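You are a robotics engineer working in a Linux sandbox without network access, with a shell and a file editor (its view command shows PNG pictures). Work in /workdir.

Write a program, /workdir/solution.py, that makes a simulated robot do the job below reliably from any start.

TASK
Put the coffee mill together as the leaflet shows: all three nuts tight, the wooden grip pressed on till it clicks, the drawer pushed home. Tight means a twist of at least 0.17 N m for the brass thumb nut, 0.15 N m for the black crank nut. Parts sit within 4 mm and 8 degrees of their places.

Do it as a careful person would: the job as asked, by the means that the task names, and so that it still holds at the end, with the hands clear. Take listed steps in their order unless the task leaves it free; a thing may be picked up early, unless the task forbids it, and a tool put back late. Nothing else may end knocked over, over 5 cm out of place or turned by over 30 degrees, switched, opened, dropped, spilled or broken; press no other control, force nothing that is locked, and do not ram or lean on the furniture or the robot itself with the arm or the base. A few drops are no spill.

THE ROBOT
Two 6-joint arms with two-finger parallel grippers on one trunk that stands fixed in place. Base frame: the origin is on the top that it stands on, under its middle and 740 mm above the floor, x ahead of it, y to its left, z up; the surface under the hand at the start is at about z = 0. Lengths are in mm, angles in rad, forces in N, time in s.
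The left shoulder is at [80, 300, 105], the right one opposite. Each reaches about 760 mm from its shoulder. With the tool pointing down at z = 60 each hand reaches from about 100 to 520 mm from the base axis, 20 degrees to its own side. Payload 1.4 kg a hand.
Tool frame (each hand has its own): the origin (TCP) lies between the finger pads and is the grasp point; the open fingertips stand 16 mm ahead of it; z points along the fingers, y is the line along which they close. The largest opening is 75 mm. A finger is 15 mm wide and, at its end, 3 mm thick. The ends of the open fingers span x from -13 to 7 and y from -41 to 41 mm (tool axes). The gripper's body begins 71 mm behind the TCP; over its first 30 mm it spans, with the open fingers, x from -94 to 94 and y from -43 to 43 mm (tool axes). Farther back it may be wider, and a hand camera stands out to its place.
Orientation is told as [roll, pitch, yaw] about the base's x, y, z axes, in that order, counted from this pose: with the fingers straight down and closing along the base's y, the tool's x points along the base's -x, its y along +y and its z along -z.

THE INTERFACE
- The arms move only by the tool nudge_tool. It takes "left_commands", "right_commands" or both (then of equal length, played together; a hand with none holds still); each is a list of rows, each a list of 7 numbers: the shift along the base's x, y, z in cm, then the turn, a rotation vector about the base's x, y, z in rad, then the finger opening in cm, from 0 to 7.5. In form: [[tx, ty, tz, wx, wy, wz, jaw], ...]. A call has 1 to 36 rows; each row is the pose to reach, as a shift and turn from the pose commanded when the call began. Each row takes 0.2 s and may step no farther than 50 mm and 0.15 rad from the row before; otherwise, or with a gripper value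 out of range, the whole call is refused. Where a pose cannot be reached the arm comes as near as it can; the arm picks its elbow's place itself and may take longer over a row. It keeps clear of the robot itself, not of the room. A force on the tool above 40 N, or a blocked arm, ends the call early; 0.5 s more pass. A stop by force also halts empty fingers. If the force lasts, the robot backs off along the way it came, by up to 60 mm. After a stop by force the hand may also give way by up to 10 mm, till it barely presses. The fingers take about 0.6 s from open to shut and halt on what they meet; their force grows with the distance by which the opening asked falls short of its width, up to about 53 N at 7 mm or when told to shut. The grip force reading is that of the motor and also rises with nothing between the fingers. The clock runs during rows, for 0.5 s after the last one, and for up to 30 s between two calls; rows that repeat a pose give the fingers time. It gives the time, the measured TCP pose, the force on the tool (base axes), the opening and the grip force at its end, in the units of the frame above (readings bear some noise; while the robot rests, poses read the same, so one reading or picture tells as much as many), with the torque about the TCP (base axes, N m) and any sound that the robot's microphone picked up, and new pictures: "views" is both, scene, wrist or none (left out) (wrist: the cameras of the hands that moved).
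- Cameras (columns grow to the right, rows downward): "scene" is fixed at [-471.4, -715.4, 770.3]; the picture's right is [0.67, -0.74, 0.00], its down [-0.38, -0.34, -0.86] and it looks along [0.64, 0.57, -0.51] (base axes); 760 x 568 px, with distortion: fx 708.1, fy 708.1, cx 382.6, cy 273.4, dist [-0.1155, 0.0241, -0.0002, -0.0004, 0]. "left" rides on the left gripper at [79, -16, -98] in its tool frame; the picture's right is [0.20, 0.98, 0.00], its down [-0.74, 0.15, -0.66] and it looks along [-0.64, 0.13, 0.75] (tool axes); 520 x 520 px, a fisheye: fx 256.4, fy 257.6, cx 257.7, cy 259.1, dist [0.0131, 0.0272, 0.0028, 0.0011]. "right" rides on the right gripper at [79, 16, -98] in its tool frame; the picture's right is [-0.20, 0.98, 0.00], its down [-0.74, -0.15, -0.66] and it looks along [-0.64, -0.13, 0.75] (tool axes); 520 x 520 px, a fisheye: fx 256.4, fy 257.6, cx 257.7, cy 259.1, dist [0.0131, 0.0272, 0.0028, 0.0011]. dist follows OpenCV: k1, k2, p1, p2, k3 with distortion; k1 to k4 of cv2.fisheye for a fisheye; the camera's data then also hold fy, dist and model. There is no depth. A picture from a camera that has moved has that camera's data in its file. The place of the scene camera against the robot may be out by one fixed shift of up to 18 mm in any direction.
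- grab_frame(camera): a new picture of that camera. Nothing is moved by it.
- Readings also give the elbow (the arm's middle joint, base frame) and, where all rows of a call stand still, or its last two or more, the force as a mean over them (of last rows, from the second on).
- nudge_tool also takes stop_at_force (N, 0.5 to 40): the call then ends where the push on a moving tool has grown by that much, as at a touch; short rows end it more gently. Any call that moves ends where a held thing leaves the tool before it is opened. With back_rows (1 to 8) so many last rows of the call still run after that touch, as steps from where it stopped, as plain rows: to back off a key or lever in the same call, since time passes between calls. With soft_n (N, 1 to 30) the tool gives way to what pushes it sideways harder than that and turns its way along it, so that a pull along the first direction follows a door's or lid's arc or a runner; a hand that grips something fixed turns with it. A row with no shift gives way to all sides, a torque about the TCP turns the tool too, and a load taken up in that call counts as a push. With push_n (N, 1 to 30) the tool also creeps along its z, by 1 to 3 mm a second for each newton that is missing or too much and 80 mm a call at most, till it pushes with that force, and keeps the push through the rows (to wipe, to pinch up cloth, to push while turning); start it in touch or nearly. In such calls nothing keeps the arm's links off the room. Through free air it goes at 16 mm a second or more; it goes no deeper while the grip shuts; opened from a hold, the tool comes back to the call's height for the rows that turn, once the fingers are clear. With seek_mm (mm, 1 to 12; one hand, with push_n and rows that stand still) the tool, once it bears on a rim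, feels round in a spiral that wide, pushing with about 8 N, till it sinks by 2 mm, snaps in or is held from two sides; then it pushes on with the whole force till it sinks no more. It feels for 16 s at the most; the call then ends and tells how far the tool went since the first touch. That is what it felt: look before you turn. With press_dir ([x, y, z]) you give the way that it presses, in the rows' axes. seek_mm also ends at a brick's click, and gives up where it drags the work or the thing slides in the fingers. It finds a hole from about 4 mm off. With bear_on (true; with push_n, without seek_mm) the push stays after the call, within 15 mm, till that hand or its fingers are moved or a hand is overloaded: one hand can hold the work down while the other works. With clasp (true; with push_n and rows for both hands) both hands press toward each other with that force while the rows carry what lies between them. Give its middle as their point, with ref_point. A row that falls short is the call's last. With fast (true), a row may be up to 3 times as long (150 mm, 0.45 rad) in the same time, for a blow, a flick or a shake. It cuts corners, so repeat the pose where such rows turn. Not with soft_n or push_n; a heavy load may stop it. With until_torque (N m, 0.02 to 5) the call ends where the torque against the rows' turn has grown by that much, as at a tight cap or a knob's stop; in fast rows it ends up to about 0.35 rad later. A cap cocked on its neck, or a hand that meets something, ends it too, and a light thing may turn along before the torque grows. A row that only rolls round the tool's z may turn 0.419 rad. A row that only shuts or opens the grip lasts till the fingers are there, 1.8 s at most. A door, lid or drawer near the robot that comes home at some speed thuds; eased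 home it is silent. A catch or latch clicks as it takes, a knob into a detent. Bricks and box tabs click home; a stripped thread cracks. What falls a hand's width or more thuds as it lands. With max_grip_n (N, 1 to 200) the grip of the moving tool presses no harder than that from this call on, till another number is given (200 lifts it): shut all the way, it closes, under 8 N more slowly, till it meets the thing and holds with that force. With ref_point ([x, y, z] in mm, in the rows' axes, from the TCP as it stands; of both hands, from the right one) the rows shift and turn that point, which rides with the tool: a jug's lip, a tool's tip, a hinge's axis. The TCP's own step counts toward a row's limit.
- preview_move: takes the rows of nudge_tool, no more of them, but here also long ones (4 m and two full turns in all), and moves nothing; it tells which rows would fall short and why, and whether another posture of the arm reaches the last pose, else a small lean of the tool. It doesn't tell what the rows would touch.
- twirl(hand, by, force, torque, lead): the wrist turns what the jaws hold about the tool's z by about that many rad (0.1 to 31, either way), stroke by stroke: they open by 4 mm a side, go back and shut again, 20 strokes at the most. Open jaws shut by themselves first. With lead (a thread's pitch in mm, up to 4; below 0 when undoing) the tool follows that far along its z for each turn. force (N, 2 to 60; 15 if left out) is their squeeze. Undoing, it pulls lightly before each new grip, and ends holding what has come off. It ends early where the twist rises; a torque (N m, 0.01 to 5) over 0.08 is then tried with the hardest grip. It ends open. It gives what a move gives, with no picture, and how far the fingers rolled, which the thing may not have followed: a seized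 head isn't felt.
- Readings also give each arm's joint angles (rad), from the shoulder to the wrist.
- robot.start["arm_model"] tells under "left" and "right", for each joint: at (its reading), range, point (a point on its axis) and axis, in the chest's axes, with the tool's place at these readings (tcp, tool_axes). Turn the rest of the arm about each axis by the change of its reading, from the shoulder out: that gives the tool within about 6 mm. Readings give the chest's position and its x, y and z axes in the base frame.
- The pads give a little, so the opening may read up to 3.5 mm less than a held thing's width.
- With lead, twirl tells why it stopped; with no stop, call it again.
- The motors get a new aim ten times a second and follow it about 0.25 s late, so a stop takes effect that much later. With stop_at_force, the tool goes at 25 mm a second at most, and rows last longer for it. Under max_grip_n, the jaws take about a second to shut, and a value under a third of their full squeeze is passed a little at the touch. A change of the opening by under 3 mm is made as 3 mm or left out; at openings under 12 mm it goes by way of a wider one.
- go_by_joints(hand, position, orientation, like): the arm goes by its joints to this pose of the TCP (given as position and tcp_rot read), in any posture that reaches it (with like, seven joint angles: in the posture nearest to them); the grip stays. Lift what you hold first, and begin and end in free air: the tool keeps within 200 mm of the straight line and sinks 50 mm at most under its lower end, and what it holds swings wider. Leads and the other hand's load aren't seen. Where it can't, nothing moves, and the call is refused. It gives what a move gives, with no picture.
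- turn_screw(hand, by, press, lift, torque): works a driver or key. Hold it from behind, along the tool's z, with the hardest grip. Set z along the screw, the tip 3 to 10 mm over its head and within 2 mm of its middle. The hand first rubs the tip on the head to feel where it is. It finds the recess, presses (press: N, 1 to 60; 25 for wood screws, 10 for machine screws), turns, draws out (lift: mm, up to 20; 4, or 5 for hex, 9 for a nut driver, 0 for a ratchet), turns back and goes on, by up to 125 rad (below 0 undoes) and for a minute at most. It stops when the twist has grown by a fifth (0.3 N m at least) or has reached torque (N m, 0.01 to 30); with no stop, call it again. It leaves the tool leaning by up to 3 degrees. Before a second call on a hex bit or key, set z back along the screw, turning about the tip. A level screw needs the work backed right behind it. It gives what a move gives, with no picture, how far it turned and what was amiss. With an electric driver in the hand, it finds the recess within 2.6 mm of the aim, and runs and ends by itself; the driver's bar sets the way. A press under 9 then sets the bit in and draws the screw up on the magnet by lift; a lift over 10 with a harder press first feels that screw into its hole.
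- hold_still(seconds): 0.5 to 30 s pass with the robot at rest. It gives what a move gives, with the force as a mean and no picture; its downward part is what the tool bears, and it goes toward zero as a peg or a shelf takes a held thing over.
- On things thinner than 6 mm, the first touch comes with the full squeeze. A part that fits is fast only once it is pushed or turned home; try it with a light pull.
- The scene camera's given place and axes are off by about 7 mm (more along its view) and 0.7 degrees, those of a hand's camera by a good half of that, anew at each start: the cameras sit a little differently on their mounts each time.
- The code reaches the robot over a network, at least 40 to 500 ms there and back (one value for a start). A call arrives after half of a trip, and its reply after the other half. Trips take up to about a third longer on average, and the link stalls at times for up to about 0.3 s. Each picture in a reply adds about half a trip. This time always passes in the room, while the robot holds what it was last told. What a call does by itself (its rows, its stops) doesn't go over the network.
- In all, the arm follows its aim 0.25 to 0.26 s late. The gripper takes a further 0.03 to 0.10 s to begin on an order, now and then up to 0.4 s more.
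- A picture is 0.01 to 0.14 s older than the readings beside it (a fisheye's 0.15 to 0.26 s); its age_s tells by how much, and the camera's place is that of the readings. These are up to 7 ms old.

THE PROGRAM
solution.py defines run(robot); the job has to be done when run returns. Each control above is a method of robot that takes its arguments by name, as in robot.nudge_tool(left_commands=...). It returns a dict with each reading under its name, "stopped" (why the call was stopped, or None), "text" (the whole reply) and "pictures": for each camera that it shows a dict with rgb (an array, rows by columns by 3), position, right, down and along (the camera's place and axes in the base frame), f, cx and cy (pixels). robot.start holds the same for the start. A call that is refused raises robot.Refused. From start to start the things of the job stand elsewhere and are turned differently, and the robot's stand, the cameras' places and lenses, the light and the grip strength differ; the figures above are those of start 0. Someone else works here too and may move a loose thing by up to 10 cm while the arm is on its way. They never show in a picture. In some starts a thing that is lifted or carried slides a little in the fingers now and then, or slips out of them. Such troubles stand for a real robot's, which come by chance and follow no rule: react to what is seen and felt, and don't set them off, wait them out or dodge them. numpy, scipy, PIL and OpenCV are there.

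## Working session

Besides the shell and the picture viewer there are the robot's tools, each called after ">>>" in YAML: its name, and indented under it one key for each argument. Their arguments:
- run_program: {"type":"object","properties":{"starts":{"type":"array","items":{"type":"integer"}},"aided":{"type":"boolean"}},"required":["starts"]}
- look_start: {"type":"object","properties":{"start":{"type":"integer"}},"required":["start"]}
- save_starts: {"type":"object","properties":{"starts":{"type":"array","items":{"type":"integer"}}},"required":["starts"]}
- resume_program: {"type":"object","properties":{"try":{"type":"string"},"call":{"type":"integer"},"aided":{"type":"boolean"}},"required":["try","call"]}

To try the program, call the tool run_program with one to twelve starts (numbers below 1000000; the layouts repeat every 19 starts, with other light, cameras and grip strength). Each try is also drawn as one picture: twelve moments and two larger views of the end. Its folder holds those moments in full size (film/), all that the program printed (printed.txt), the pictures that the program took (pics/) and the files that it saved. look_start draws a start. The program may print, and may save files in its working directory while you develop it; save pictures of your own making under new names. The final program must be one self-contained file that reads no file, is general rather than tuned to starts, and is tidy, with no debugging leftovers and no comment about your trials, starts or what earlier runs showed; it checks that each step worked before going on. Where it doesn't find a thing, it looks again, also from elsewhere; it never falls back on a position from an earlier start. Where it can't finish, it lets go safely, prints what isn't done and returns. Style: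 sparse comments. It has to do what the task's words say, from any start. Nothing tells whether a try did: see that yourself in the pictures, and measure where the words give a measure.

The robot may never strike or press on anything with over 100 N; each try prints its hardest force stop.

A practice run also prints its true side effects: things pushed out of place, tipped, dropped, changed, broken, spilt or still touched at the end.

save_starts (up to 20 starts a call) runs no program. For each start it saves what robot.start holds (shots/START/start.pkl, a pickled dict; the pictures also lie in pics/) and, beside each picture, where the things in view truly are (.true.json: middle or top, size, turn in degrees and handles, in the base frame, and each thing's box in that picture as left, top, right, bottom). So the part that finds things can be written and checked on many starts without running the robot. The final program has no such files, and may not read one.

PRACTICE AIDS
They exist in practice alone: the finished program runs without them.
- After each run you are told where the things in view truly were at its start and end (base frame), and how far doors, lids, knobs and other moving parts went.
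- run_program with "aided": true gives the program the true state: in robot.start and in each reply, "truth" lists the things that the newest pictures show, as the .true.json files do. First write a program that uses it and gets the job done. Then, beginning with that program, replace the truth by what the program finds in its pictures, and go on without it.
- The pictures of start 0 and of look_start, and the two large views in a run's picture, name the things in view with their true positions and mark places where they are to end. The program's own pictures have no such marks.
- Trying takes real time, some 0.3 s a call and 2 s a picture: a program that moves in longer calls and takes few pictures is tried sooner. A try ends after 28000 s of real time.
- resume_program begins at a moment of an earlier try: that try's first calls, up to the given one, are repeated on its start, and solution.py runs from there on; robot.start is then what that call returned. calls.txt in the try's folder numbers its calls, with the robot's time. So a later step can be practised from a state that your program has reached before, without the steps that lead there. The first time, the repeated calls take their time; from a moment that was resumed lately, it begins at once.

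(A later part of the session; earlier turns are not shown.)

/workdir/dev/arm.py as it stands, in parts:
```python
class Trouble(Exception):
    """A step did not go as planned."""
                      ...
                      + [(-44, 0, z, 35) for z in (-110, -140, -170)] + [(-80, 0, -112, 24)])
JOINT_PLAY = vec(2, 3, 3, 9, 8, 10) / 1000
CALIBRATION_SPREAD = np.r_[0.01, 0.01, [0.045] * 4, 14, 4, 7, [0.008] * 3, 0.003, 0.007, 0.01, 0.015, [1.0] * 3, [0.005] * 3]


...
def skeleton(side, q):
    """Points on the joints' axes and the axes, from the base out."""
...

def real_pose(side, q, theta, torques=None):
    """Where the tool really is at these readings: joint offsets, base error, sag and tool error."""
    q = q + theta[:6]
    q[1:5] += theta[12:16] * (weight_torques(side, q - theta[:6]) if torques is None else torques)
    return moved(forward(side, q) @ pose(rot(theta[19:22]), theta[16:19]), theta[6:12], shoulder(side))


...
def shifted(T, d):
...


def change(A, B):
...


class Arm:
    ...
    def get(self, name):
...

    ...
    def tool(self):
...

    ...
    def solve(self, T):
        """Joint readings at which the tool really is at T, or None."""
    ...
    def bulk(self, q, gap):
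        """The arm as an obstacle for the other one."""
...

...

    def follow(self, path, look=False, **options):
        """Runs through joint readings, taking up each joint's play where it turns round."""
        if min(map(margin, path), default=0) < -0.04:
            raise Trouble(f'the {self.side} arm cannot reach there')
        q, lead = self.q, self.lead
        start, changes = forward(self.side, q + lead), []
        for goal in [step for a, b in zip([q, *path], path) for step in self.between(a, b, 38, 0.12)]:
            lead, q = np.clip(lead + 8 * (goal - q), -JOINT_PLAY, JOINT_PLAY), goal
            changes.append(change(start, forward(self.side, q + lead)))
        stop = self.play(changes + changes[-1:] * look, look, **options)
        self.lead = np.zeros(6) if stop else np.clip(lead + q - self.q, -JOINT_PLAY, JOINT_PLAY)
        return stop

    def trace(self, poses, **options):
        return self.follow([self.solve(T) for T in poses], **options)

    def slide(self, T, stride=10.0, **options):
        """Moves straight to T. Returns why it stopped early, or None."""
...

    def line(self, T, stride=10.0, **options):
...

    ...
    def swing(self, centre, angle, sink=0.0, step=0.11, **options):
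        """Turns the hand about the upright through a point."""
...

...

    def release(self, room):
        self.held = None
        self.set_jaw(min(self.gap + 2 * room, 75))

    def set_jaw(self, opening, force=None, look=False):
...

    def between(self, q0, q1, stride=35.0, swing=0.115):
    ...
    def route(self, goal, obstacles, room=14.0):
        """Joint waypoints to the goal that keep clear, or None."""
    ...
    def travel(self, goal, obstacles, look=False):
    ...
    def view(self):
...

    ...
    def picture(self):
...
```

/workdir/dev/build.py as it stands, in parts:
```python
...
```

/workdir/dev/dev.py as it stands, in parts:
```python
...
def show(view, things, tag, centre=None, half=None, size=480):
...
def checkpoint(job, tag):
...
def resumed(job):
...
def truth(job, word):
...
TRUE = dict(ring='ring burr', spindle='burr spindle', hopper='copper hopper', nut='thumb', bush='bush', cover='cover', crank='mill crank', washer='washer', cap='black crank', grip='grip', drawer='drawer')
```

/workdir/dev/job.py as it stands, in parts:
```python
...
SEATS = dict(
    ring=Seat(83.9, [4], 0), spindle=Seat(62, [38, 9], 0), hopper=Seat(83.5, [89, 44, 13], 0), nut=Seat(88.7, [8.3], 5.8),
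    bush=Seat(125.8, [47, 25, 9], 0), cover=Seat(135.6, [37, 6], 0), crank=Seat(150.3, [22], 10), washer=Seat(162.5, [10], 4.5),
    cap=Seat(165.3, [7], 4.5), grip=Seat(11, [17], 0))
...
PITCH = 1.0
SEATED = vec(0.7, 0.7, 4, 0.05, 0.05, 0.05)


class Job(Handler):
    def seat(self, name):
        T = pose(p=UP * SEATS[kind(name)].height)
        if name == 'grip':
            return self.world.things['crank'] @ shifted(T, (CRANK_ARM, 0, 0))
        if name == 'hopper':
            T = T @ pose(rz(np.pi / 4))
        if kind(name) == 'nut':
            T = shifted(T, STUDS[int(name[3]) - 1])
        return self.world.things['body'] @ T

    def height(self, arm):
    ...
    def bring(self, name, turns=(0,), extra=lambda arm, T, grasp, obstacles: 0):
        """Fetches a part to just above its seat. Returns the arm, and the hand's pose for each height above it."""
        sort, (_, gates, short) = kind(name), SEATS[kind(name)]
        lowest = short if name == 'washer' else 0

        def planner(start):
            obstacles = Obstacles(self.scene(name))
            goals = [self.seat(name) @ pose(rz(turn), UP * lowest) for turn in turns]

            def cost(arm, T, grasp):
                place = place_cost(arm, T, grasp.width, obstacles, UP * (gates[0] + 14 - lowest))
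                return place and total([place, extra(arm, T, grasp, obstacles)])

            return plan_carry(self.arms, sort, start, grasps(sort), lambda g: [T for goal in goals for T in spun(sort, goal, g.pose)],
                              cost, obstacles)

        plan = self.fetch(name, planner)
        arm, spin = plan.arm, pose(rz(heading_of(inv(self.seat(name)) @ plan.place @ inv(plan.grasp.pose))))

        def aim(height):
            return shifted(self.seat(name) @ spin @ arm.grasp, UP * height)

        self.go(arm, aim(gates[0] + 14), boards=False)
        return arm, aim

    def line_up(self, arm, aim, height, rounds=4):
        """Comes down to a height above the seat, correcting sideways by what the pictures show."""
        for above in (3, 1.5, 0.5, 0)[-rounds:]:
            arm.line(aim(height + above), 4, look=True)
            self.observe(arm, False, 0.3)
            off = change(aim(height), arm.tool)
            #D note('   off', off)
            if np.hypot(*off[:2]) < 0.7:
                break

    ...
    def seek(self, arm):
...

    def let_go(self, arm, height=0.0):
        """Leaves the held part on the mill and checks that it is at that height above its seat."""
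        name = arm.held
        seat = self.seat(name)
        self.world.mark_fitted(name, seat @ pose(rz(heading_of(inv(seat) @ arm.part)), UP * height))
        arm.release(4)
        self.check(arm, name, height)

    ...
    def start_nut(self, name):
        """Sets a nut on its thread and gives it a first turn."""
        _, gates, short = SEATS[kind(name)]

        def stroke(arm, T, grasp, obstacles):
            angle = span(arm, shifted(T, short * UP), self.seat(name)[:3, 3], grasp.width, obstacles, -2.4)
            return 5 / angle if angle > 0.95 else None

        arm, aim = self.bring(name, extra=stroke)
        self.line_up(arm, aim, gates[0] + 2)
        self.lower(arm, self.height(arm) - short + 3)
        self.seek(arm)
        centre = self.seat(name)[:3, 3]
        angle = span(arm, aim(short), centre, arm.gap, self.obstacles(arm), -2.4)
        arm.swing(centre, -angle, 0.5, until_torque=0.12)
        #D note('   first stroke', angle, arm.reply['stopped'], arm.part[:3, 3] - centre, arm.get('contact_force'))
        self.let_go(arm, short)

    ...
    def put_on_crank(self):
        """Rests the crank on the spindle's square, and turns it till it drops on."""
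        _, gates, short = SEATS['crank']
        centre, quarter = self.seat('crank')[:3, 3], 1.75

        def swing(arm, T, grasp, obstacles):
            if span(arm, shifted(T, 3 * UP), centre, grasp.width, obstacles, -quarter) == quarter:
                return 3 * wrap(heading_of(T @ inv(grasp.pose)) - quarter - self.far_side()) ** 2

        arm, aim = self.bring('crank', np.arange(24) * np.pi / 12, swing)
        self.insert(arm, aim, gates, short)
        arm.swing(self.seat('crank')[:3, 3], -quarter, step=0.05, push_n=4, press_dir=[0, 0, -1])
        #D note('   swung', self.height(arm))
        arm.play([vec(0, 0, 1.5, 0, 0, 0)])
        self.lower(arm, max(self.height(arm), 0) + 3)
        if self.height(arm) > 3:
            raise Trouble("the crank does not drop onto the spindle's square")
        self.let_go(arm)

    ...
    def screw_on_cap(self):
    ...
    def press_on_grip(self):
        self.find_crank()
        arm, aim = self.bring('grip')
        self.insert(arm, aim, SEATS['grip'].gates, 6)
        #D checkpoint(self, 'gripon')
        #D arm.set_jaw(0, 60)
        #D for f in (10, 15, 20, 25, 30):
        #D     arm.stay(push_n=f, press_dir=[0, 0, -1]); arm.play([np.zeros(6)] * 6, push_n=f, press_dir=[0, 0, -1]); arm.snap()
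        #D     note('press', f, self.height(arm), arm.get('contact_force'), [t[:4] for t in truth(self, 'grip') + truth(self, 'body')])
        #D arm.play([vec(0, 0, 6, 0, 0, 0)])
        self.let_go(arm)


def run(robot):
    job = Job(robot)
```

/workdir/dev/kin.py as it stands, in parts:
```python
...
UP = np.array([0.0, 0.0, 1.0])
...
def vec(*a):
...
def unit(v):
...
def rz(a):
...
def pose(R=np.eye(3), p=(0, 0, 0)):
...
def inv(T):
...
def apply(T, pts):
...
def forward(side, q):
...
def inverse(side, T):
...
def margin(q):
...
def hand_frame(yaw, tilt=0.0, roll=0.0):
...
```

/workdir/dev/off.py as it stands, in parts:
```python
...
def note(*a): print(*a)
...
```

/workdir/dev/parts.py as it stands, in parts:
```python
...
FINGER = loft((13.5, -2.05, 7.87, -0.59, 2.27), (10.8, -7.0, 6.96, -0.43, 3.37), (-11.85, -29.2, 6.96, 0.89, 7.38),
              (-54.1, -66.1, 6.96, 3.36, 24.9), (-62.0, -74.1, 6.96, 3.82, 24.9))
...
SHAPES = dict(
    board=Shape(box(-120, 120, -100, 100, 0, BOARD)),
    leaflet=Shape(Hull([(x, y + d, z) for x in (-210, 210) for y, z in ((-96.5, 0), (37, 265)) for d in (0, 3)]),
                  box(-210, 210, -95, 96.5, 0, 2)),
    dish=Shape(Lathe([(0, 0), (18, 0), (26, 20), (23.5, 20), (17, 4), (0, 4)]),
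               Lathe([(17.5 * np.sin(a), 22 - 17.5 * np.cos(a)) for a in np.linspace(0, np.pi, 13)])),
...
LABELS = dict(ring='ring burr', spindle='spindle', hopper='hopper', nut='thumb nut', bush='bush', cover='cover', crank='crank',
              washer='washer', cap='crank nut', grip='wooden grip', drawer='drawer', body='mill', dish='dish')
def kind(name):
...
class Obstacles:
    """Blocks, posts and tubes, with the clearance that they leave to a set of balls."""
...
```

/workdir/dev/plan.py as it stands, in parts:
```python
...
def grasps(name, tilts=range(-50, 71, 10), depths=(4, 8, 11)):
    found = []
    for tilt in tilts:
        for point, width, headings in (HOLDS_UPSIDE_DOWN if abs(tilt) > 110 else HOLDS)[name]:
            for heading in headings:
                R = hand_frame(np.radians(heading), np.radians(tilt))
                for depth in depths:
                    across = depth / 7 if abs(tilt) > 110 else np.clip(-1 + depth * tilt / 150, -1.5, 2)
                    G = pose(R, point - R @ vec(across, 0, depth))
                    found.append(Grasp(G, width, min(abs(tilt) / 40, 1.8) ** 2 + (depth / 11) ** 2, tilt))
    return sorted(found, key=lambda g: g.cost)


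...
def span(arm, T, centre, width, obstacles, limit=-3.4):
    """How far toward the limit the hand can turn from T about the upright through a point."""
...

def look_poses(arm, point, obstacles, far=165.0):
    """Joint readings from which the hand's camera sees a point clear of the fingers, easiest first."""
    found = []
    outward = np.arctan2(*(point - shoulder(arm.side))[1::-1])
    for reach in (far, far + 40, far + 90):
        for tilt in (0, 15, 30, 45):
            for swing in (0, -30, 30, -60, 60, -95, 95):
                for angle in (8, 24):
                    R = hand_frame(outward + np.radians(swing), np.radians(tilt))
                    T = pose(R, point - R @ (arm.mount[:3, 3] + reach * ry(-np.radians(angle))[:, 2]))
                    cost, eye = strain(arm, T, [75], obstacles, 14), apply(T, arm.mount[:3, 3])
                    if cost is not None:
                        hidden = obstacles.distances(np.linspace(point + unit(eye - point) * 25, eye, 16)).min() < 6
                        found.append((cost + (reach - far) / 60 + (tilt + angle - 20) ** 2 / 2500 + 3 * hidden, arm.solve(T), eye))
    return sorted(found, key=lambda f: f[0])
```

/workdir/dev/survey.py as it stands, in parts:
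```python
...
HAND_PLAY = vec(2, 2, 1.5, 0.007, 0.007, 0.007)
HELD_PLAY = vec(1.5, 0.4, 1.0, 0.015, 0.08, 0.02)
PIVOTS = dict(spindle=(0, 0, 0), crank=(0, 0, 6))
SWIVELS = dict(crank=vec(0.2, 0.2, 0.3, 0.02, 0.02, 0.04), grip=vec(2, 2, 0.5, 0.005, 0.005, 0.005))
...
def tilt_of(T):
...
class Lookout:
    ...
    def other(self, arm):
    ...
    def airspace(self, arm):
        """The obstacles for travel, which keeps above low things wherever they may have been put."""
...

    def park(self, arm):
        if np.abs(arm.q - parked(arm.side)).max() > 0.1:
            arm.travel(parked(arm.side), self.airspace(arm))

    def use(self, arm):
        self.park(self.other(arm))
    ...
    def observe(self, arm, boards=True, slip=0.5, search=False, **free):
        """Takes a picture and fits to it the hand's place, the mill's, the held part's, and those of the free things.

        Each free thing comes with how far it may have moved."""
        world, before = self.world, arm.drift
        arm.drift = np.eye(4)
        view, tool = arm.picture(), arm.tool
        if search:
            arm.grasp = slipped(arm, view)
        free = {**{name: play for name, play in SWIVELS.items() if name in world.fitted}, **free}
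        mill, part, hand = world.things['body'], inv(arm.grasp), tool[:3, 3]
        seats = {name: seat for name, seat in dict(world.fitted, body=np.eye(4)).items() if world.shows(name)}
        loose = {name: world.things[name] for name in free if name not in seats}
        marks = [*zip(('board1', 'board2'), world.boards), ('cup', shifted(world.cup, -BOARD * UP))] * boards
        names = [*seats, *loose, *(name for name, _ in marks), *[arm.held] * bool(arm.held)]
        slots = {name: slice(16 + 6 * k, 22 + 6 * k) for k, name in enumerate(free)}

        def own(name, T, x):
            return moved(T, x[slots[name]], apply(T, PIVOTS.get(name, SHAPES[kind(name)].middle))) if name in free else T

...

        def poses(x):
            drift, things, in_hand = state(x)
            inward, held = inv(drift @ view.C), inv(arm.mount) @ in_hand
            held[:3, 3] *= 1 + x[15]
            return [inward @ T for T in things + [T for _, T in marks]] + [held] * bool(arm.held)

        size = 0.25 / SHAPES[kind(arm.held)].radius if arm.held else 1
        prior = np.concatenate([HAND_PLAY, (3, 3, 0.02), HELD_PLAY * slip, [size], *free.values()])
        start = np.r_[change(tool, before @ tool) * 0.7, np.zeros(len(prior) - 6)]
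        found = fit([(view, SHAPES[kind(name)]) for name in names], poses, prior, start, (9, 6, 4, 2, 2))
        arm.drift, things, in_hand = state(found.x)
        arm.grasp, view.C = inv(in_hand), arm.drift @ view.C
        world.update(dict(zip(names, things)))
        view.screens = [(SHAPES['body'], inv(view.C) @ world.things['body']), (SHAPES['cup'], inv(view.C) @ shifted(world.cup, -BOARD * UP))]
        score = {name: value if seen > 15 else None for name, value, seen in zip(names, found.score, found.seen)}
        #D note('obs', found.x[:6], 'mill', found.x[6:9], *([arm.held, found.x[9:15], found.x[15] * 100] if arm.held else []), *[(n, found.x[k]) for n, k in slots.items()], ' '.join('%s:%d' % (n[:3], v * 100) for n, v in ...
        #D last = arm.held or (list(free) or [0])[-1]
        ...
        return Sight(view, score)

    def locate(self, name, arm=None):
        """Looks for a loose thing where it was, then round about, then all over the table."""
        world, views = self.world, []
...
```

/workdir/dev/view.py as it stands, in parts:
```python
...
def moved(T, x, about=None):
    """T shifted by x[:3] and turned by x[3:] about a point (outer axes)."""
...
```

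```bash
cd /workdir/dev
python - <<'E'
import re
s=open('arm.py').read()
s=s.replace('''JOINT_PLAY = vec(2, 3, 3, 9, 8, 10) / 1000
''','''JOINT_PLAY = vec(2, 3, 3, 9, 8, 10) / 1000
JOINT_STIFFNESS = vec(200, 200, 220, 11, 10, 10)
''')
s=s.replace('''def real_pose(side''','''def give(side, q, force):
    """How far the commands must lead the soft joints for the tool to push with a force."""
    points, axes = skeleton(side, q)
    T = forward(side, q)
    arms = T[:3, 3] - np.vstack([points, points[4]])
    return np.cross(np.vstack([axes, T[:3, 2]]), arms) @ force / 1000 / JOINT_STIFFNESS


def skid(side, q):
    """How far the tool slides sideways for each mm that it is pushed down onto something slippery."""
    d = change(forward(side, q), forward(side, q + give(side, q, -UP)))
    return np.hypot(d[0], d[1]) / -d[2]


def real_pose(side''',1)
old=s[s.index('    def follow(self'):s.index('    def trace(self')]
new='''    def follow(self, path, look=False, push=None, **options):
        """Runs through joint readings, taking up each joint's play where it turns round.

        A path that ends in touch comes with the force to push with."""
        if min(map(margin, path), default=0) < -0.04:
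            raise Trouble(f'the {self.side} arm cannot reach there')
        q, lead = self.q, self.lead
        orders = [q + lead]
        for goal in [step for a, b in zip([q, *path], path) for step in self.between(a, b, 38, 0.12)]:
            lead, q = np.clip(lead + 8 * (goal - q), -JOINT_PLAY, JOINT_PLAY), goal
            orders.append(q + lead + (0 if push is None else give(self.side, q, push)))
        start = forward(self.side, orders[0])
        changes = [change(start, forward(self.side, q)) for a, b in zip(orders, orders[1:]) for q in self.between(a, b, 47, 0.145)]
        stop = self.play(changes + changes[-1:] * look, look, **options)
        slack = orders[-1] - self.q
        self.lead = np.zeros(6) if stop else np.clip(slack, -JOINT_PLAY, JOINT_PLAY) if push is None else slack
        return stop

'''
s=s.replace(old,new)
open('arm.py','w').write(s)

s=open('survey.py').read()
s=s.replace('''        view, tool = arm.picture(), arm.tool
        if search:''','''        view, tool, other = arm.picture(), arm.tool, self.other(arm)
        view.screens = [(FINGER, inv(view.C) @ other.tool @ np.diag([1, s, 1, 1]) @ pose(p=(0, other.gap / 2, 0))) for s in (1, -1)]
        if search:''')
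s=s.replace('''        free = {**{name: play for name, play in SWIVELS.items() if name in world.fitted}, **free}
''','''        free = {**{name: play for name, play in SWIVELS.items() if name in world.fitted}, **free}
        free = {name: np.diag(play) if play.ndim == 1 else play for name, play in free.items()}
''')
s=s.replace('''            return moved(T, x[slots[name]], apply(T, PIVOTS.get(name, SHAPES[kind(name)].middle))) if name in free else T''',
'''            pivot = PIVOTS.get(name, SHAPES[kind(name)].middle)
            return moved(T, free[name] @ x[slots[name]], apply(T, pivot)) if name in free else T''')
s=s.replace('''        prior = np.concatenate([HAND_PLAY, (3, 3, 0.02), HELD_PLAY * slip, [size], *free.values()])''',
'''        prior = np.r_[HAND_PLAY, MILL_PLAY * (0.01 if other.held else 1), HELD_PLAY * slip, size, np.ones(6 * len(free))]''')
s=s.replace("*[(n, found.x[k]) for n, k in slots.items()]","*[(n, free[n] @ found.x[k]) for n, k in slots.items()]")
s=s.replace('''HELD_PLAY = ''','''MILL_PLAY = vec(3, 3, 0.02)
HELD_PLAY = ''',1)
s=s.replace('''    def locate(self''','''    def watch(self, arm, poses, point):
        """Has the other hand look at a point from the side, clear of the arm at these poses. Returns whether it can."""
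        helper, own = self.other(arm), unit(point - apply(poses[-1], arm.mount[:3, 3]))
        space = self.airspace(helper)
        obstacles = Obstacles(space.items + [item for T in poses for item in arm.bulk(arm.solve(T), arm.gap + 10)])

        def cost(option):
            ray = unit(point - option[2])
            return option[0] + 8 * (own @ ray) ** 2 + 6 * ray[2] ** 2

        helper.jaw = 75
        for _, q, _ in sorted(look_poses(helper, point, obstacles, 175, (20, 35, 50, 65)), key=cost)[:5]:
            if helper.route(q, space):
                helper.travel(q, space, look=True)
                #D note('watch', helper.side, apply(helper.tool, helper.mount[:3, 3]) - point, own)
                return True
        return False

    def cross_check(self, arm):
        """Has the other hand's camera measure the held part along the line of sight of the camera that rides with it."""
        name, part, across = arm.held, arm.part, arm.tool[:3, 1]
        ray = unit(part[:3, 3] - apply(arm.tool, arm.mount[:3, 3]))
        axes = np.c_[ray, across, np.cross(ray, across)]
        self.world.things[name] = part
        play = np.kron(np.eye(2), axes) * [2.5, 0.3, 0.4, 0.006, 0.03, 0.006]
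        score = self.observe(self.other(arm), False, **{name: play}).score[name]
        part = self.world.things.pop(name)
        if (score or 0) > 0.22:
            arm.grasp = inv(part) @ arm.tool

    def locate(self''')
open('survey.py','w').write(s)

s=open('plan.py').read()
s=s.replace("def look_poses(arm, point, obstacles, far=165.0):","def look_poses(arm, point, obstacles, far=165.0, tilts=(0, 15, 30, 45)):")
s=s.replace("for tilt in (0, 15, 30, 45):\n            for swing","for tilt in tilts:\n            for swing")
s=s.replace("(tilt + angle - 20) ** 2 / 2500","(tilt - tilts[1] + angle - 5) ** 2 / 2500")
open('plan.py','w').write(s)
E
cat > t17.py <<'E'
from off import *
for z in (110,150,170,185,200):
    row=[]
    for r in (220,260,300,340,380,420,460,500):
        for t in range(0,80):
            q=inverse('right',pose(hand_frame(0,np.radians(t)),(60+r,-300,z)))
            if margin(q)>.05: row.append('%2d/%.1f'%(t,skid('right',q))); break
    print(z,*row)
print([(t,round(skid('right',inverse('right',pose(hand_frame(0,np.radians(t)),(380,-300,60)))),2)) for t in range(0,60,5)])
E
OMP_NUM_THREADS=1 python t17.py; grep -h "check " ../runs/02[45]*/log.txt | cut -c1-90; cat find.py
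```

```text
110  0/1.3  0/1.1  0/1.0  0/0.8  0/0.8  5/0.3 10/0.1 17/0.5
150  0/1.4  0/1.2  0/1.1  2/0.8  6/0.3 11/0.1 16/0.5 23/0.7
170  2/1.3  2/1.1  4/0.7  6/0.4 10/0.0 14/0.4 19/0.6 25/0.7
185  6/0.7  6/0.6  7/0.4  9/0.1 12/0.2 16/0.5 21/0.6 28/0.8
200 10/0.1  9/0.1 10/0.0 12/0.2 15/0.4 19/0.6 24/0.7 30/0.8
[(0, np.float64(0.77)), (5, np.float64(0.19)), (10, np.float64(0.51)), (15, np.float64(1.09)), (20, np.float64(1.41)), (25, np.float64(1.51)), (30, np.float64(1.47)), (35, np.float64(1.37)), (40, np.float64(1.25)), (45, np.float64(1.12)), (50, np.float64(0.99)), (55, np.float64(0.88))]
# Colour against the table's as (light, red, blue): the mean, then the lower triangle of its spread.
MATERIALS = dict(
    table=(-0.06, 0.00, 0.00, 0.25, 0.000, 0.030, 0.003, 0.010, 0.020),
    board=(0.27, 0.325, -0.08, 0.19, -0.014, 0.020, 0.024, -0.014, 0.025),
    beech=(-0.27, 0.44, -0.22, 0.30, -0.037, 0.036, 0.058, -0.058, 0.056),
    maple=(0.09, 0.41, -0.23, 0.20, -0.014, 0.020, 0.035, -0.020, 0.028),
    walnut=(-0.50, 0.53, -0.11, 0.27, -0.021, 0.040, 0.062, -0.047, 0.041),
    copper=(-0.85, 0.82, -0.58, 0.46, -0.153, 0.093, 0.141, -0.059, 0.139),
    brass=(-0.13, 0.43, -0.74, 0.36, -0.075, 0.041, 0.230, -0.115, 0.114),
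    black=(-0.80, 0.22, 0.15, 0.28, -0.005, 0.028, 0.012, -0.017, 0.032),
    steel=(-0.30, 0.26, 0.04, 0.33, -0.028, 0.045, 0.061, -0.070, 0.039),
    white=(0.36, 0.22, 0.12, 0.29, -0.011, 0.024, 0.020, -0.015, 0.024))

# Materials, the tilts at which it can rest, and its symmetry about z (degrees).
LOOKS = dict(
    body=(['walnut'], [0], 90), leaflet=(['white'], [0], 360), dish=(['black', 'white'], [0], 0),
    hopper=(['copper'], [0], 180), drawer=(['beech', 'maple', 'walnut'], [0], 360), cover=(['black'], [0, 180], 0),
    spindle=(['steel', 'black', 'white'], [0], 0), ring=(['steel', 'black', 'white'], [0, 180, 22], 0), crank=(['steel', 'white'], [0], 360),
    nut=(['brass'], [0, 180, 90, 54], 0), washer=(['brass'], [0], 0), cap=(['black'], [0, 180, 96, 60], 0),
    bush=(['white'], [0, 180, 90, 63], 0), grip=(['maple'], [0, 78, 54], 0))

Found = namedtuple('Found', 'pose merit edge colour')


def material_map(view, names):
    if view.materials is None:
        c = view.colour[:368].transpose(2, 0, 1)
        odds = []
        for light, red, blue, a, b, d, e, f, g in MATERIALS.values():
            u = (c[2] - light) / a
            v = (c[0] - red - b * u) / d
            w = (c[1] - blue - e * u - f * v) / g
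            odds.append(np.float32(1 / (a * d * g)) / (1 + (u * u + v * v + w * w) / 5) ** 4)
        view.materials = dict(zip(MATERIALS, (odds / (sum(odds) + 0.5)).astype(np.float16)))
    return sum(view.materials[name].astype(np.float32) for name in names)


def share(views, names, P):
    """How much of these materials the views see at the points; what the mill hides is left out."""
    total, weight = np.zeros((2, *P.shape[:-1]))
    for view in views:
        L = apply(inv(view.C), P)
        uv, far = view.lens.project(L), np.linalg.norm(L, axis=-1)
        w = view.sees(uv, far) * (200 / far) ** 3
        total += w * sample(material_map(view, names), uv)
        weight += w if 'walnut' in names else w * (1 - 0.8 * sample(material_map(view, ['walnut']), uv))
    return total / (weight + 0.02)


@lru_cache(None)
def probes(name):
    """Points within the thing, and points just beside it."""
    shape = SHAPES[name]
    gap = 3 + shape.radius / 20
    P = np.random.default_rng(1).uniform(shape.low - 2 * gap, np.minimum(shape.high, [300, 300, 110]) + 2 * gap, (60000, 3))
    off = Obstacles(BULK[name]).distances(P).min(0)
    within = shape.inside(P) & (P[:, 2] < 110)
    return P[within][:90], P[(off > gap) & (off < 2 * gap)][:130]


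def rests(name):
    """The ways it can lie on a level top, its middle above the origin."""
    shape, (_, tilts, period) = SHAPES[name], LOOKS[name]
    for tilt in tilts:
        span = period if tilt in (0, 180) else 360
        for yaw in np.arange(0, max(span, 1), np.clip(420 / shape.radius, 4, 24)):
            R = rz(np.radians(yaw)) @ ry(np.radians(tilt))
            yield (tilt, yaw // 90), pose(R, [*-(R @ shape.middle)[:2], -(shape.corners @ R[2]).min()])


def best_views(views, point, count):
    near = [(np.linalg.norm(point - v.C[:3, 3]), k) for k, v in enumerate(views)]
    return [views[k] for far, k in sorted(near) if views[k].sees(views[k].pixels(point), far - 10)
            and not any(shape.hides(apply(inv(views[k].C @ U), [point]), inv(U)[:3, 3])[0] for shape, U in views[k].screens)][:count]


def refine(name, T, views, prior, reaches=(5, 3, 2)):
    shape = SHAPES[name]
    about, inward = apply(T, shape.middle), [inv(view.C) for view in views]
    f = fit([(view, shape) for view in views], lambda x: [Ci @ moved(T, x, about) for Ci in inward], prior, reaches=reaches)
    T = moved(T, f.x, about)
    within, beside = (apply(T, P) for P in probes(name))
    colour = share(views, LOOKS[name][0], within).mean() - 0.5 * share(views, LOOKS[name][0], beside).mean()
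    edge = (f.score * f.seen).sum() / (f.seen.sum() + 10)
    odd = np.sum((f.x / prior)[2:5] ** 2)
    return Found(T, (edge - 0.2) * np.sqrt(f.seen.sum()) * np.sqrt(max(colour, 0.01)) * np.exp(-odd / 60), edge, colour)


def columns(low, high, step):
    return np.stack(np.meshgrid(np.arange(low[0], high[0], step), np.arange(low[1], high[1], step), [0.0], indexing='ij'), -1)[:, :, 0]


def hot_spots(name, views, world, low, high, count):
    """Places where the thing's colour fills its footprint but not the surroundings."""
    radius, (within, beside) = SHAPES[name].radius, probes(name)
    cell = max(radius / 14, 4)
    grid = columns(low, high, cell)
    grid[..., 2] = world.support(grid) + within[:, 2].mean()
    colour, heat = share(views, LOOKS[name][0], grid).astype(np.float32), 0
    bins = (np.arange(-int(radius / cell) - 4, int(radius / cell) + 6) - 0.5) * cell
    for _, T in rests(name):
        inner, outer = (np.histogram2d(*apply(T, P)[:, :2].T, bins)[0] for P in (within, beside))
        outer *= inner == 0
        kernel = cv2.GaussianBlur(inner / inner.sum() - outer / outer.sum(), (3, 3), 0.5)
        heat = np.maximum(heat, cv2.filter2D(colour, -1, kernel, borderType=cv2.BORDER_REPLICATE))
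    heat *= world.taken(name).distances(grid.reshape(-1, 3)).min(0).reshape(heat.shape) > within[:, :2].std(0).min()
    spots, least = [], 0.2 * heat.max()
    while len(spots) < count and heat.max() > least:
        spots.append(grid.reshape(-1, 3)[heat.argmax()])
        heat[np.linalg.norm((grid - spots[-1])[..., :2], axis=2) < 0.8 * radius] = 0
    return spots


def guesses_at(name, views, world, centre):
    """Resting poses near a spot, rated by colour: the best of each tilt and heading."""
    shape, (within, beside) = SHAPES[name], probes(name)
    cell = float(np.clip(shape.radius / 14, 2.5, 10))
    play = int(shape.radius * 0.3 / cell + 3)
    half, rise = play + int((1.1 * shape.radius + 7) / cell + 1), max(cell, 4)
    floor = columns(centre - half * cell, centre + (half + 0.5) * cell, cell)
    heights = np.arange(0, min(shape.high[2], 110) + 30, rise)
    volume = share(views, LOOKS[name][0], floor[:, :, None] + heights[:, None] * UP)
    at = np.argwhere(np.ones((2 * play + 1,) * 2)) + half - play
    ground, best = world.support(floor[at[:, 0], at[:, 1]]), {}
    for group, T in rests(name):
        score = 0
        for P, sign in ((apply(T, within), 1), (apply(T, beside), -0.8)):
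            P = P[P[:, 2] > 0]
            i = np.clip(at[:, None] + np.rint(P[:, :2] / cell).astype(int), 0, 2 * half)
            k = np.minimum(np.rint((ground[:, None] + P[:, 2]) / rise).astype(int), len(heights) - 1)
            score = score + sign * volume[i[..., 0], i[..., 1], k].mean(1)
        k = score.argmax()
        if score[k] > best.get(group, (-1,))[0]:
            best[group] = score[k], shifted(T, floor[tuple(at[k])] + ground[k] * UP)
    return sorted(best.values(), key=lambda guess: -guess[0] - 0.25 * (abs(guess[1][2, 2]) > 0.99))


def search(name, views, world, low, high, hints=(), spots=10):
    """The poses between two corners on the table at which the thing may lie, best first."""
    shape, found = SHAPES[name], []

    def tried(T, near):
        close = np.linalg.norm(near[0].C[:3, 3] - T[:3, 3]) < 14 * shape.radius
        reaches = (13, 9, 6, 4, 2) if close and shape.radius > 20 else (9, 6, 4, 2) if close else (6, 4, 2)
        f = refine(name, T, near[:5], world.leeway(name, T), reaches)
        if np.mean(world.taken(name).distances(apply(f.pose, probes(name)[0])).min(0) < -1) > 0.15:
            return 0
        found.append(f)
        return f.edge

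    for T in hints:
        near = best_views(views, apply(T, shape.middle), 5)
        if near:
            tried(T, near)
    for centre in hot_spots(name, views, world, low, high, spots):
        near = best_views(views, centre, 8)
        guesses = guesses_at(name, near, world, centre) if near else []
        best = 0
        for k, (score, T) in enumerate(guesses[:16]):
            if score > 0.1 and (k < 4 or best > 0.25):
                best = max(best, tried(T, near))
        if best > 0.5:
            break
    return sorted(found, key=lambda f: -f.merit)


def find_leaflet(views, world):
    """It stands beyond the boards, where the table's colour gives way to its white."""
    mid, cell = (world.boards[0][:3, 3] + world.boards[1][:3, 3]) / 2, 6.0
    grid = columns(mid + [60, -420, 0], mid + [420, 420, 0], cell)
    votes = (0.5 - share(views, ['table', 'board'], grid)).astype(np.float32)
    around, best = columns([-40 * cell] * 2, [40.5 * cell] * 2, cell), []
    for yaw in np.arange(-2.3, -0.8, 0.04):
        x, y, _ = np.moveaxis(around @ rz(yaw), -1, 0)
        under, about = (np.abs(x) < 210) & (np.abs(y - 20) < 20), (np.abs(x) < 240) & (np.abs(y) < 40)
        score = cv2.filter2D(votes, -1, (2.0 * under - about).astype(np.float32) / about.sum(), borderType=cv2.BORDER_CONSTANT)
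        best.append((score.max(), *grid.reshape(-1, 3)[score.argmax(), :2], yaw))
    score, *place = max(best)
    T = flat(*place) @ pose(p=(0, 96.5, 0))
    return refine('leaflet', T, best_views(views, apply(T, (0, -96, 20)), 10), vec(8, 8, 0.5, 0.003, 0.003, 0.04), (8, 5, 3))


def face_studs(T, views):
    """Of the mill's two ways to stand square, the one whose studs the views show."""
    def rating(U):
        f = fit([(view, SHAPES['body']) for view in views], lambda x: [inv(view.C) @ moved(U, x) for view in views],
                [1, 1, 0.5, 0.003, 0.003, 0.01], reaches=(3, 2))
        return (f.score - 0.3) @ f.seen

    return max((T, T @ pose(rz(np.pi / 2))), key=rating)


def facing(T, eye):
    return unit(apply(inv(T), eye) - [0, -57, 22])[1] * -1


def shows_opening(T, view):
    """Whether the mill's side at -y has the drawer's opening; None if the view cannot tell."""
    middle, sides = ([(x, -57.2, z) for x in xs for z in (15, 19, 23)] for xs in ((-14, -7, 0, 7, 14), (-48, -40, 40, 48)))
    uv = [view.pixels(apply(T, P)) for P in (middle, sides)]
    if facing(T, view.C[:3, 3]) < 0.3 or not all(view.sees(a).all() for a in uv):
        return None
    inner, outer = (np.median(sample(view.colour, a)[:, 0]) for a in uv)
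    #D note('opening', inner, outer)
    return None if outer < 0.3 or 0.06 < outer - inner < 0.13 else bool(outer - inner > 0.1)
```

```bash
cd /workdir/dev; python - <<'E'
s=open('arm.py').read()
a=s.index('def skid(side'); b=s.index('def real_pose(side')
s=s[:a]+s[b:]
s=s.replace('''    def release(self, room):
        self.held = None
''','''    def bear(self, force, **options):
        """Builds up a push on what the tool touches, or takes it off."""
        return self.follow([self.q] * 2, push=force, **options)

    def release(self, room):
        if (np.abs(self.lead) > 1.5 * JOINT_PLAY).any():
            self.bear(None)
        self.held = None
''')
open('arm.py','w').write(s)

s=open('job.py').read()
s=s.replace('''SEATED = vec(0.7, 0.7, 4, 0.05, 0.05, 0.05)
''','''SEATED = vec(0.7, 0.7, 4, 0.05, 0.05, 0.05)
TOUCH = np.zeros(3)
ASIDE = [np.zeros(3)] * 2 + [rz(2.4 * k)[:, 0] * (1 + 0.13 * k) for k in range(8)]
''')
s=s.replace('''class Job(Handler):
''','''class Job(Handler):
    watched = False

''')
s=s.replace('''        self.go(arm, aim(gates[0] + 14), boards=False)
        return arm, aim
''','''        self.go(arm, aim(gates[0] + 14), boards=False)
        self.watched = self.watch(arm, [aim(gates[0] + 14), aim(30), aim(lowest)], self.seat(name)[:3, 3] + gates[0] * UP)
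        return arm, aim
''')
a=s.index('    def line_up(self'); b=s.index('    def let_go(self')
s=s[:a]+'''    def measure(self, arm, slip=0.3):
        """Where the held part is, counted from its seat."""
        self.observe(arm, False, slip)
        if self.watched:
            self.cross_check(arm)
        off = arm.part[:3, 3] - self.seat(arm.held)[:3, 3]
        #D note('   at', off, np.degrees(tilt_of(arm.part)), arm.get('contact_force'), [t[:4] for t in truth(self, TRUE[kind(arm.held)]) if t[0][2] > 60])
        return off

    def line_up(self, arm, aim, height, aside):
        """Comes down to a height above the seat, correcting sideways by what the pictures show."""
        for above in (5, 3.5, 2.2, 1, 0):
            arm.line(shifted(aim(height + above), aside), 4, look=True)
            if np.hypot(*(self.measure(arm) - aside)[:2]) < 0.7:
                break

    def lower(self, arm, height):
        arm.slide(shifted(arm.tool, (height - self.height(arm)) * UP), 2, look=True, push=TOUCH, stop_at_force=13)
        return self.measure(arm, 0.8)

    def insert(self, arm, aim, gates, end):
        """Lowers the held part through its gates, trying again a little to the side where it is held up."""
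        for gate in gates:
            for aside in ASIDE:
                self.line_up(arm, aim, gate + 1.5, aside)
                off = self.lower(arm, max(gate - 3.5, end - 0.7))
                if gate == gates[-1] and end + 1.5 < off[2] < gate - 1.3:
                    off = self.lower(arm, end - 1)
                if off[2] < (min(end + 2.2, gate - 1.3) if gate == gates[-1] else gate - 1.5) and np.hypot(*off[:2]) < 3:
                    break
                #D note('   HELD UP')
                arm.line(shifted(arm.tool, (gate + 9 - off[2]) * UP), 4, look=True)
                self.observe(arm, False, search=True)
            else:
                raise Trouble(f'the {LABELS[kind(arm.held)]} does not go down')

'''+s[b:]
s=s.replace('''        self.line_up(arm, aim, gates[0] + 2)
        self.lower(arm, self.height(arm) - short + 3)
        self.seek(arm)
        centre = self.seat(name)[:3, 3]
        angle = span(arm, aim(short), centre, arm.gap, self.obstacles(arm), -2.4)
        arm.swing(centre, -angle, 0.5, until_torque=0.12)
''','''        self.insert(arm, aim, gates, short)
        self.use(arm)
        centre = self.seat(name)[:3, 3]
        angle = span(arm, aim(short), centre, arm.gap, self.obstacles(arm), -2.4)
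        arm.swing(centre, -angle, 0.5, push=-2 * UP, until_torque=0.2)
''')
s=s.replace('''        arm.swing(self.seat('crank')[:3, 3], -quarter, step=0.05, push_n=4, press_dir=[0, 0, -1])
        #D note('   swung', self.height(arm))
        arm.play([vec(0, 0, 1.5, 0, 0, 0)])
        self.lower(arm, max(self.height(arm), 0) + 3)
        if self.height(arm) > 3:
''','''        self.use(arm).swing(self.seat('crank')[:3, 3], -quarter, step=0.05, push_n=4, press_dir=[0, 0, -1])
        #D note('   swung', self.height(arm))
        arm.play([vec(0, 0, 1.5, 0, 0, 0)])
        if self.lower(arm, -1)[2] > 3:
''')
s=s.replace('''    def seat(self, name):''','''    def park(self, arm):
        self.watched = False
        super().park(arm)

    def seat(self, name):''',1)
a=s.index("        self.insert(arm, aim, SEATS['grip'].gates, 6)"); b=s.index("def run(robot)")
s=s[:a]+'''        self.line_up(arm, aim, 18.5, ASIDE[0])
        #D checkpoint(self, 'gripover')
        #D for h in (13, 9, 6): self.lower(arm, h)
        #D checkpoint(self, 'gripon')
        #D arm.set_jaw(0, 60)
        #D for f in (4, 8, 12, 16, 20, 25, 30):
        #D     arm.bear(-f * UP, look=True); note('press', f, {k: v for k, v in arm.reply.items() if k not in _USUAL and 'mean' not in k}, truth(self, 'body'))
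        #D     if self.measure(arm, 1)[2] < 1: break
        self.let_go(arm)


'''+s[b:]
open('job.py','w').write(s)
E
cat > x1.py <<'E'
def _run(robot):
    job = resumed(Job(robot)); robot = job.robot; w = job.world
    job.screw_on_cap(); checkpoint(job, 'capdone')
    job.press_on_grip(); checkpoint(job, 'gripdone')
E
python build.py dev ../runs/025_start3/state_0467_washerdone.pkl x1.py; cat lg
```

```text
resume 025_start3 467
2226 lines
#!/bin/bash
# lg RUN [width]: log without the repeated line-up lines
cat /workdir/runs/$1*/log.txt | sed 's/np.float64//g; s/  */ /g' | awk '/ off /{last=$0; prev=""; next} / obs /{if(prev!="")print prev; prev=$0; next} {if(prev!="")print prev; if(last!="")print last; prev="";last=""; print}' | grep -v "turn [1-9].*None" | cut -c1-${2:-200}
```

>>> resume_program:
  try: "025_start3"
  call: 467
  aided: true

```text
start 3: the program ran to its end; ended at 1932 s after 202 calls; force stops 0; side effects: none; picture: runs/028_start3/film.png
truly, at the start (base frame, mm): coffee mill body middle [269.0, 71.0, 49.0], turned -93.0 degrees; ring burr middle [225.0, 187.0, 16.0], turned 28.0 degrees; burr spindle middle [230.0, 295.0, 64.0], turned -90.0 degrees; copper hopper middle [360.0, 247.0, 34.0], turned 150.0 degrees; spindle bush middle [185.0, -182.0, 17.0], turned -90.0 degrees; hopper cover middle [277.0, -110.0, 15.0], turned -90.0 degrees; mill crank middle [340.0, -177.0, 23.0], turned -90.0 degrees; brass washer middle [280.0, -245.0, 18.0], turned -90.0 degrees; grounds drawer middle [172.0, 389.0, 30.0], turned 175.0 degrees; brass thumb nut middle [342.0, -51.0, 18.0], turned -25.0 degrees; brass thumb nut middle [227.0, -184.0, 18.0], turned 37.0 degrees; black crank nut middle [282.0, -46.0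, 20.0], turned -9.0 degrees; wooden crank grip middle [406.0, -174.0, 13.0], turned -83.0 degrees; table football ball middle [354.0, -357.0, 22.0], turned 106.0 degrees; small ball dish middle [354.0, -357.0, 10.0], turned -74.0 degrees; burr board middle [280.0, 300.0, 17.0], turned -90.0 degrees
truly, at the end (base frame, mm): coffee mill body middle [269.0, 72.0, 49.0], turned -93.0 degrees; copper hopper middle [268.0, 73.0, 110.0], turned 132.0 degrees; spindle bush middle [268.0, 72.0, 135.0], turned -78.0 degrees; hopper cover middle [268.0, 73.0, 143.0], turned -76.0 degrees; mill crank middle [261.0, 30.0, 164.0], turned -99.0 degrees; brass washer middle [267.0, 72.0, 163.0], turned -77.0 degrees; grounds drawer middle [172.0, 389.0, 30.0], turned 175.0 degrees; brass thumb nut middle [224.0, 121.0, 99.0], turned 142.0 degrees; brass thumb nut middle [313.0, 23.0, 98.0], turned 99.0 degrees; black crank nut middle [268.0, 72.0, 177.0], turned -57.0 degrees; wooden crank grip middle [205.0, -22.0, 13.0], turned 10.0 degrees; crank board middle [280.0, -160.0, 10.0], turned -90.0 degrees; red-striped towel middle [346.0, 521.0, 20.0], its own corners [[441.0, 598.0, 2.0], [374.0, 513.0, 1.0], [283.0, 443.0, 1.0], [299.0, 630.0, 1.0]], 24% lying open; burr board middle [280.0, 300.0, 17.0], turned -90.0 degrees; coffee mill leaflet middle [568.0, 74.0, 133.0], turned -91.0 degrees; table football ball middle [354.0, -357.0, 22.0], turned 106.0 degrees
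```

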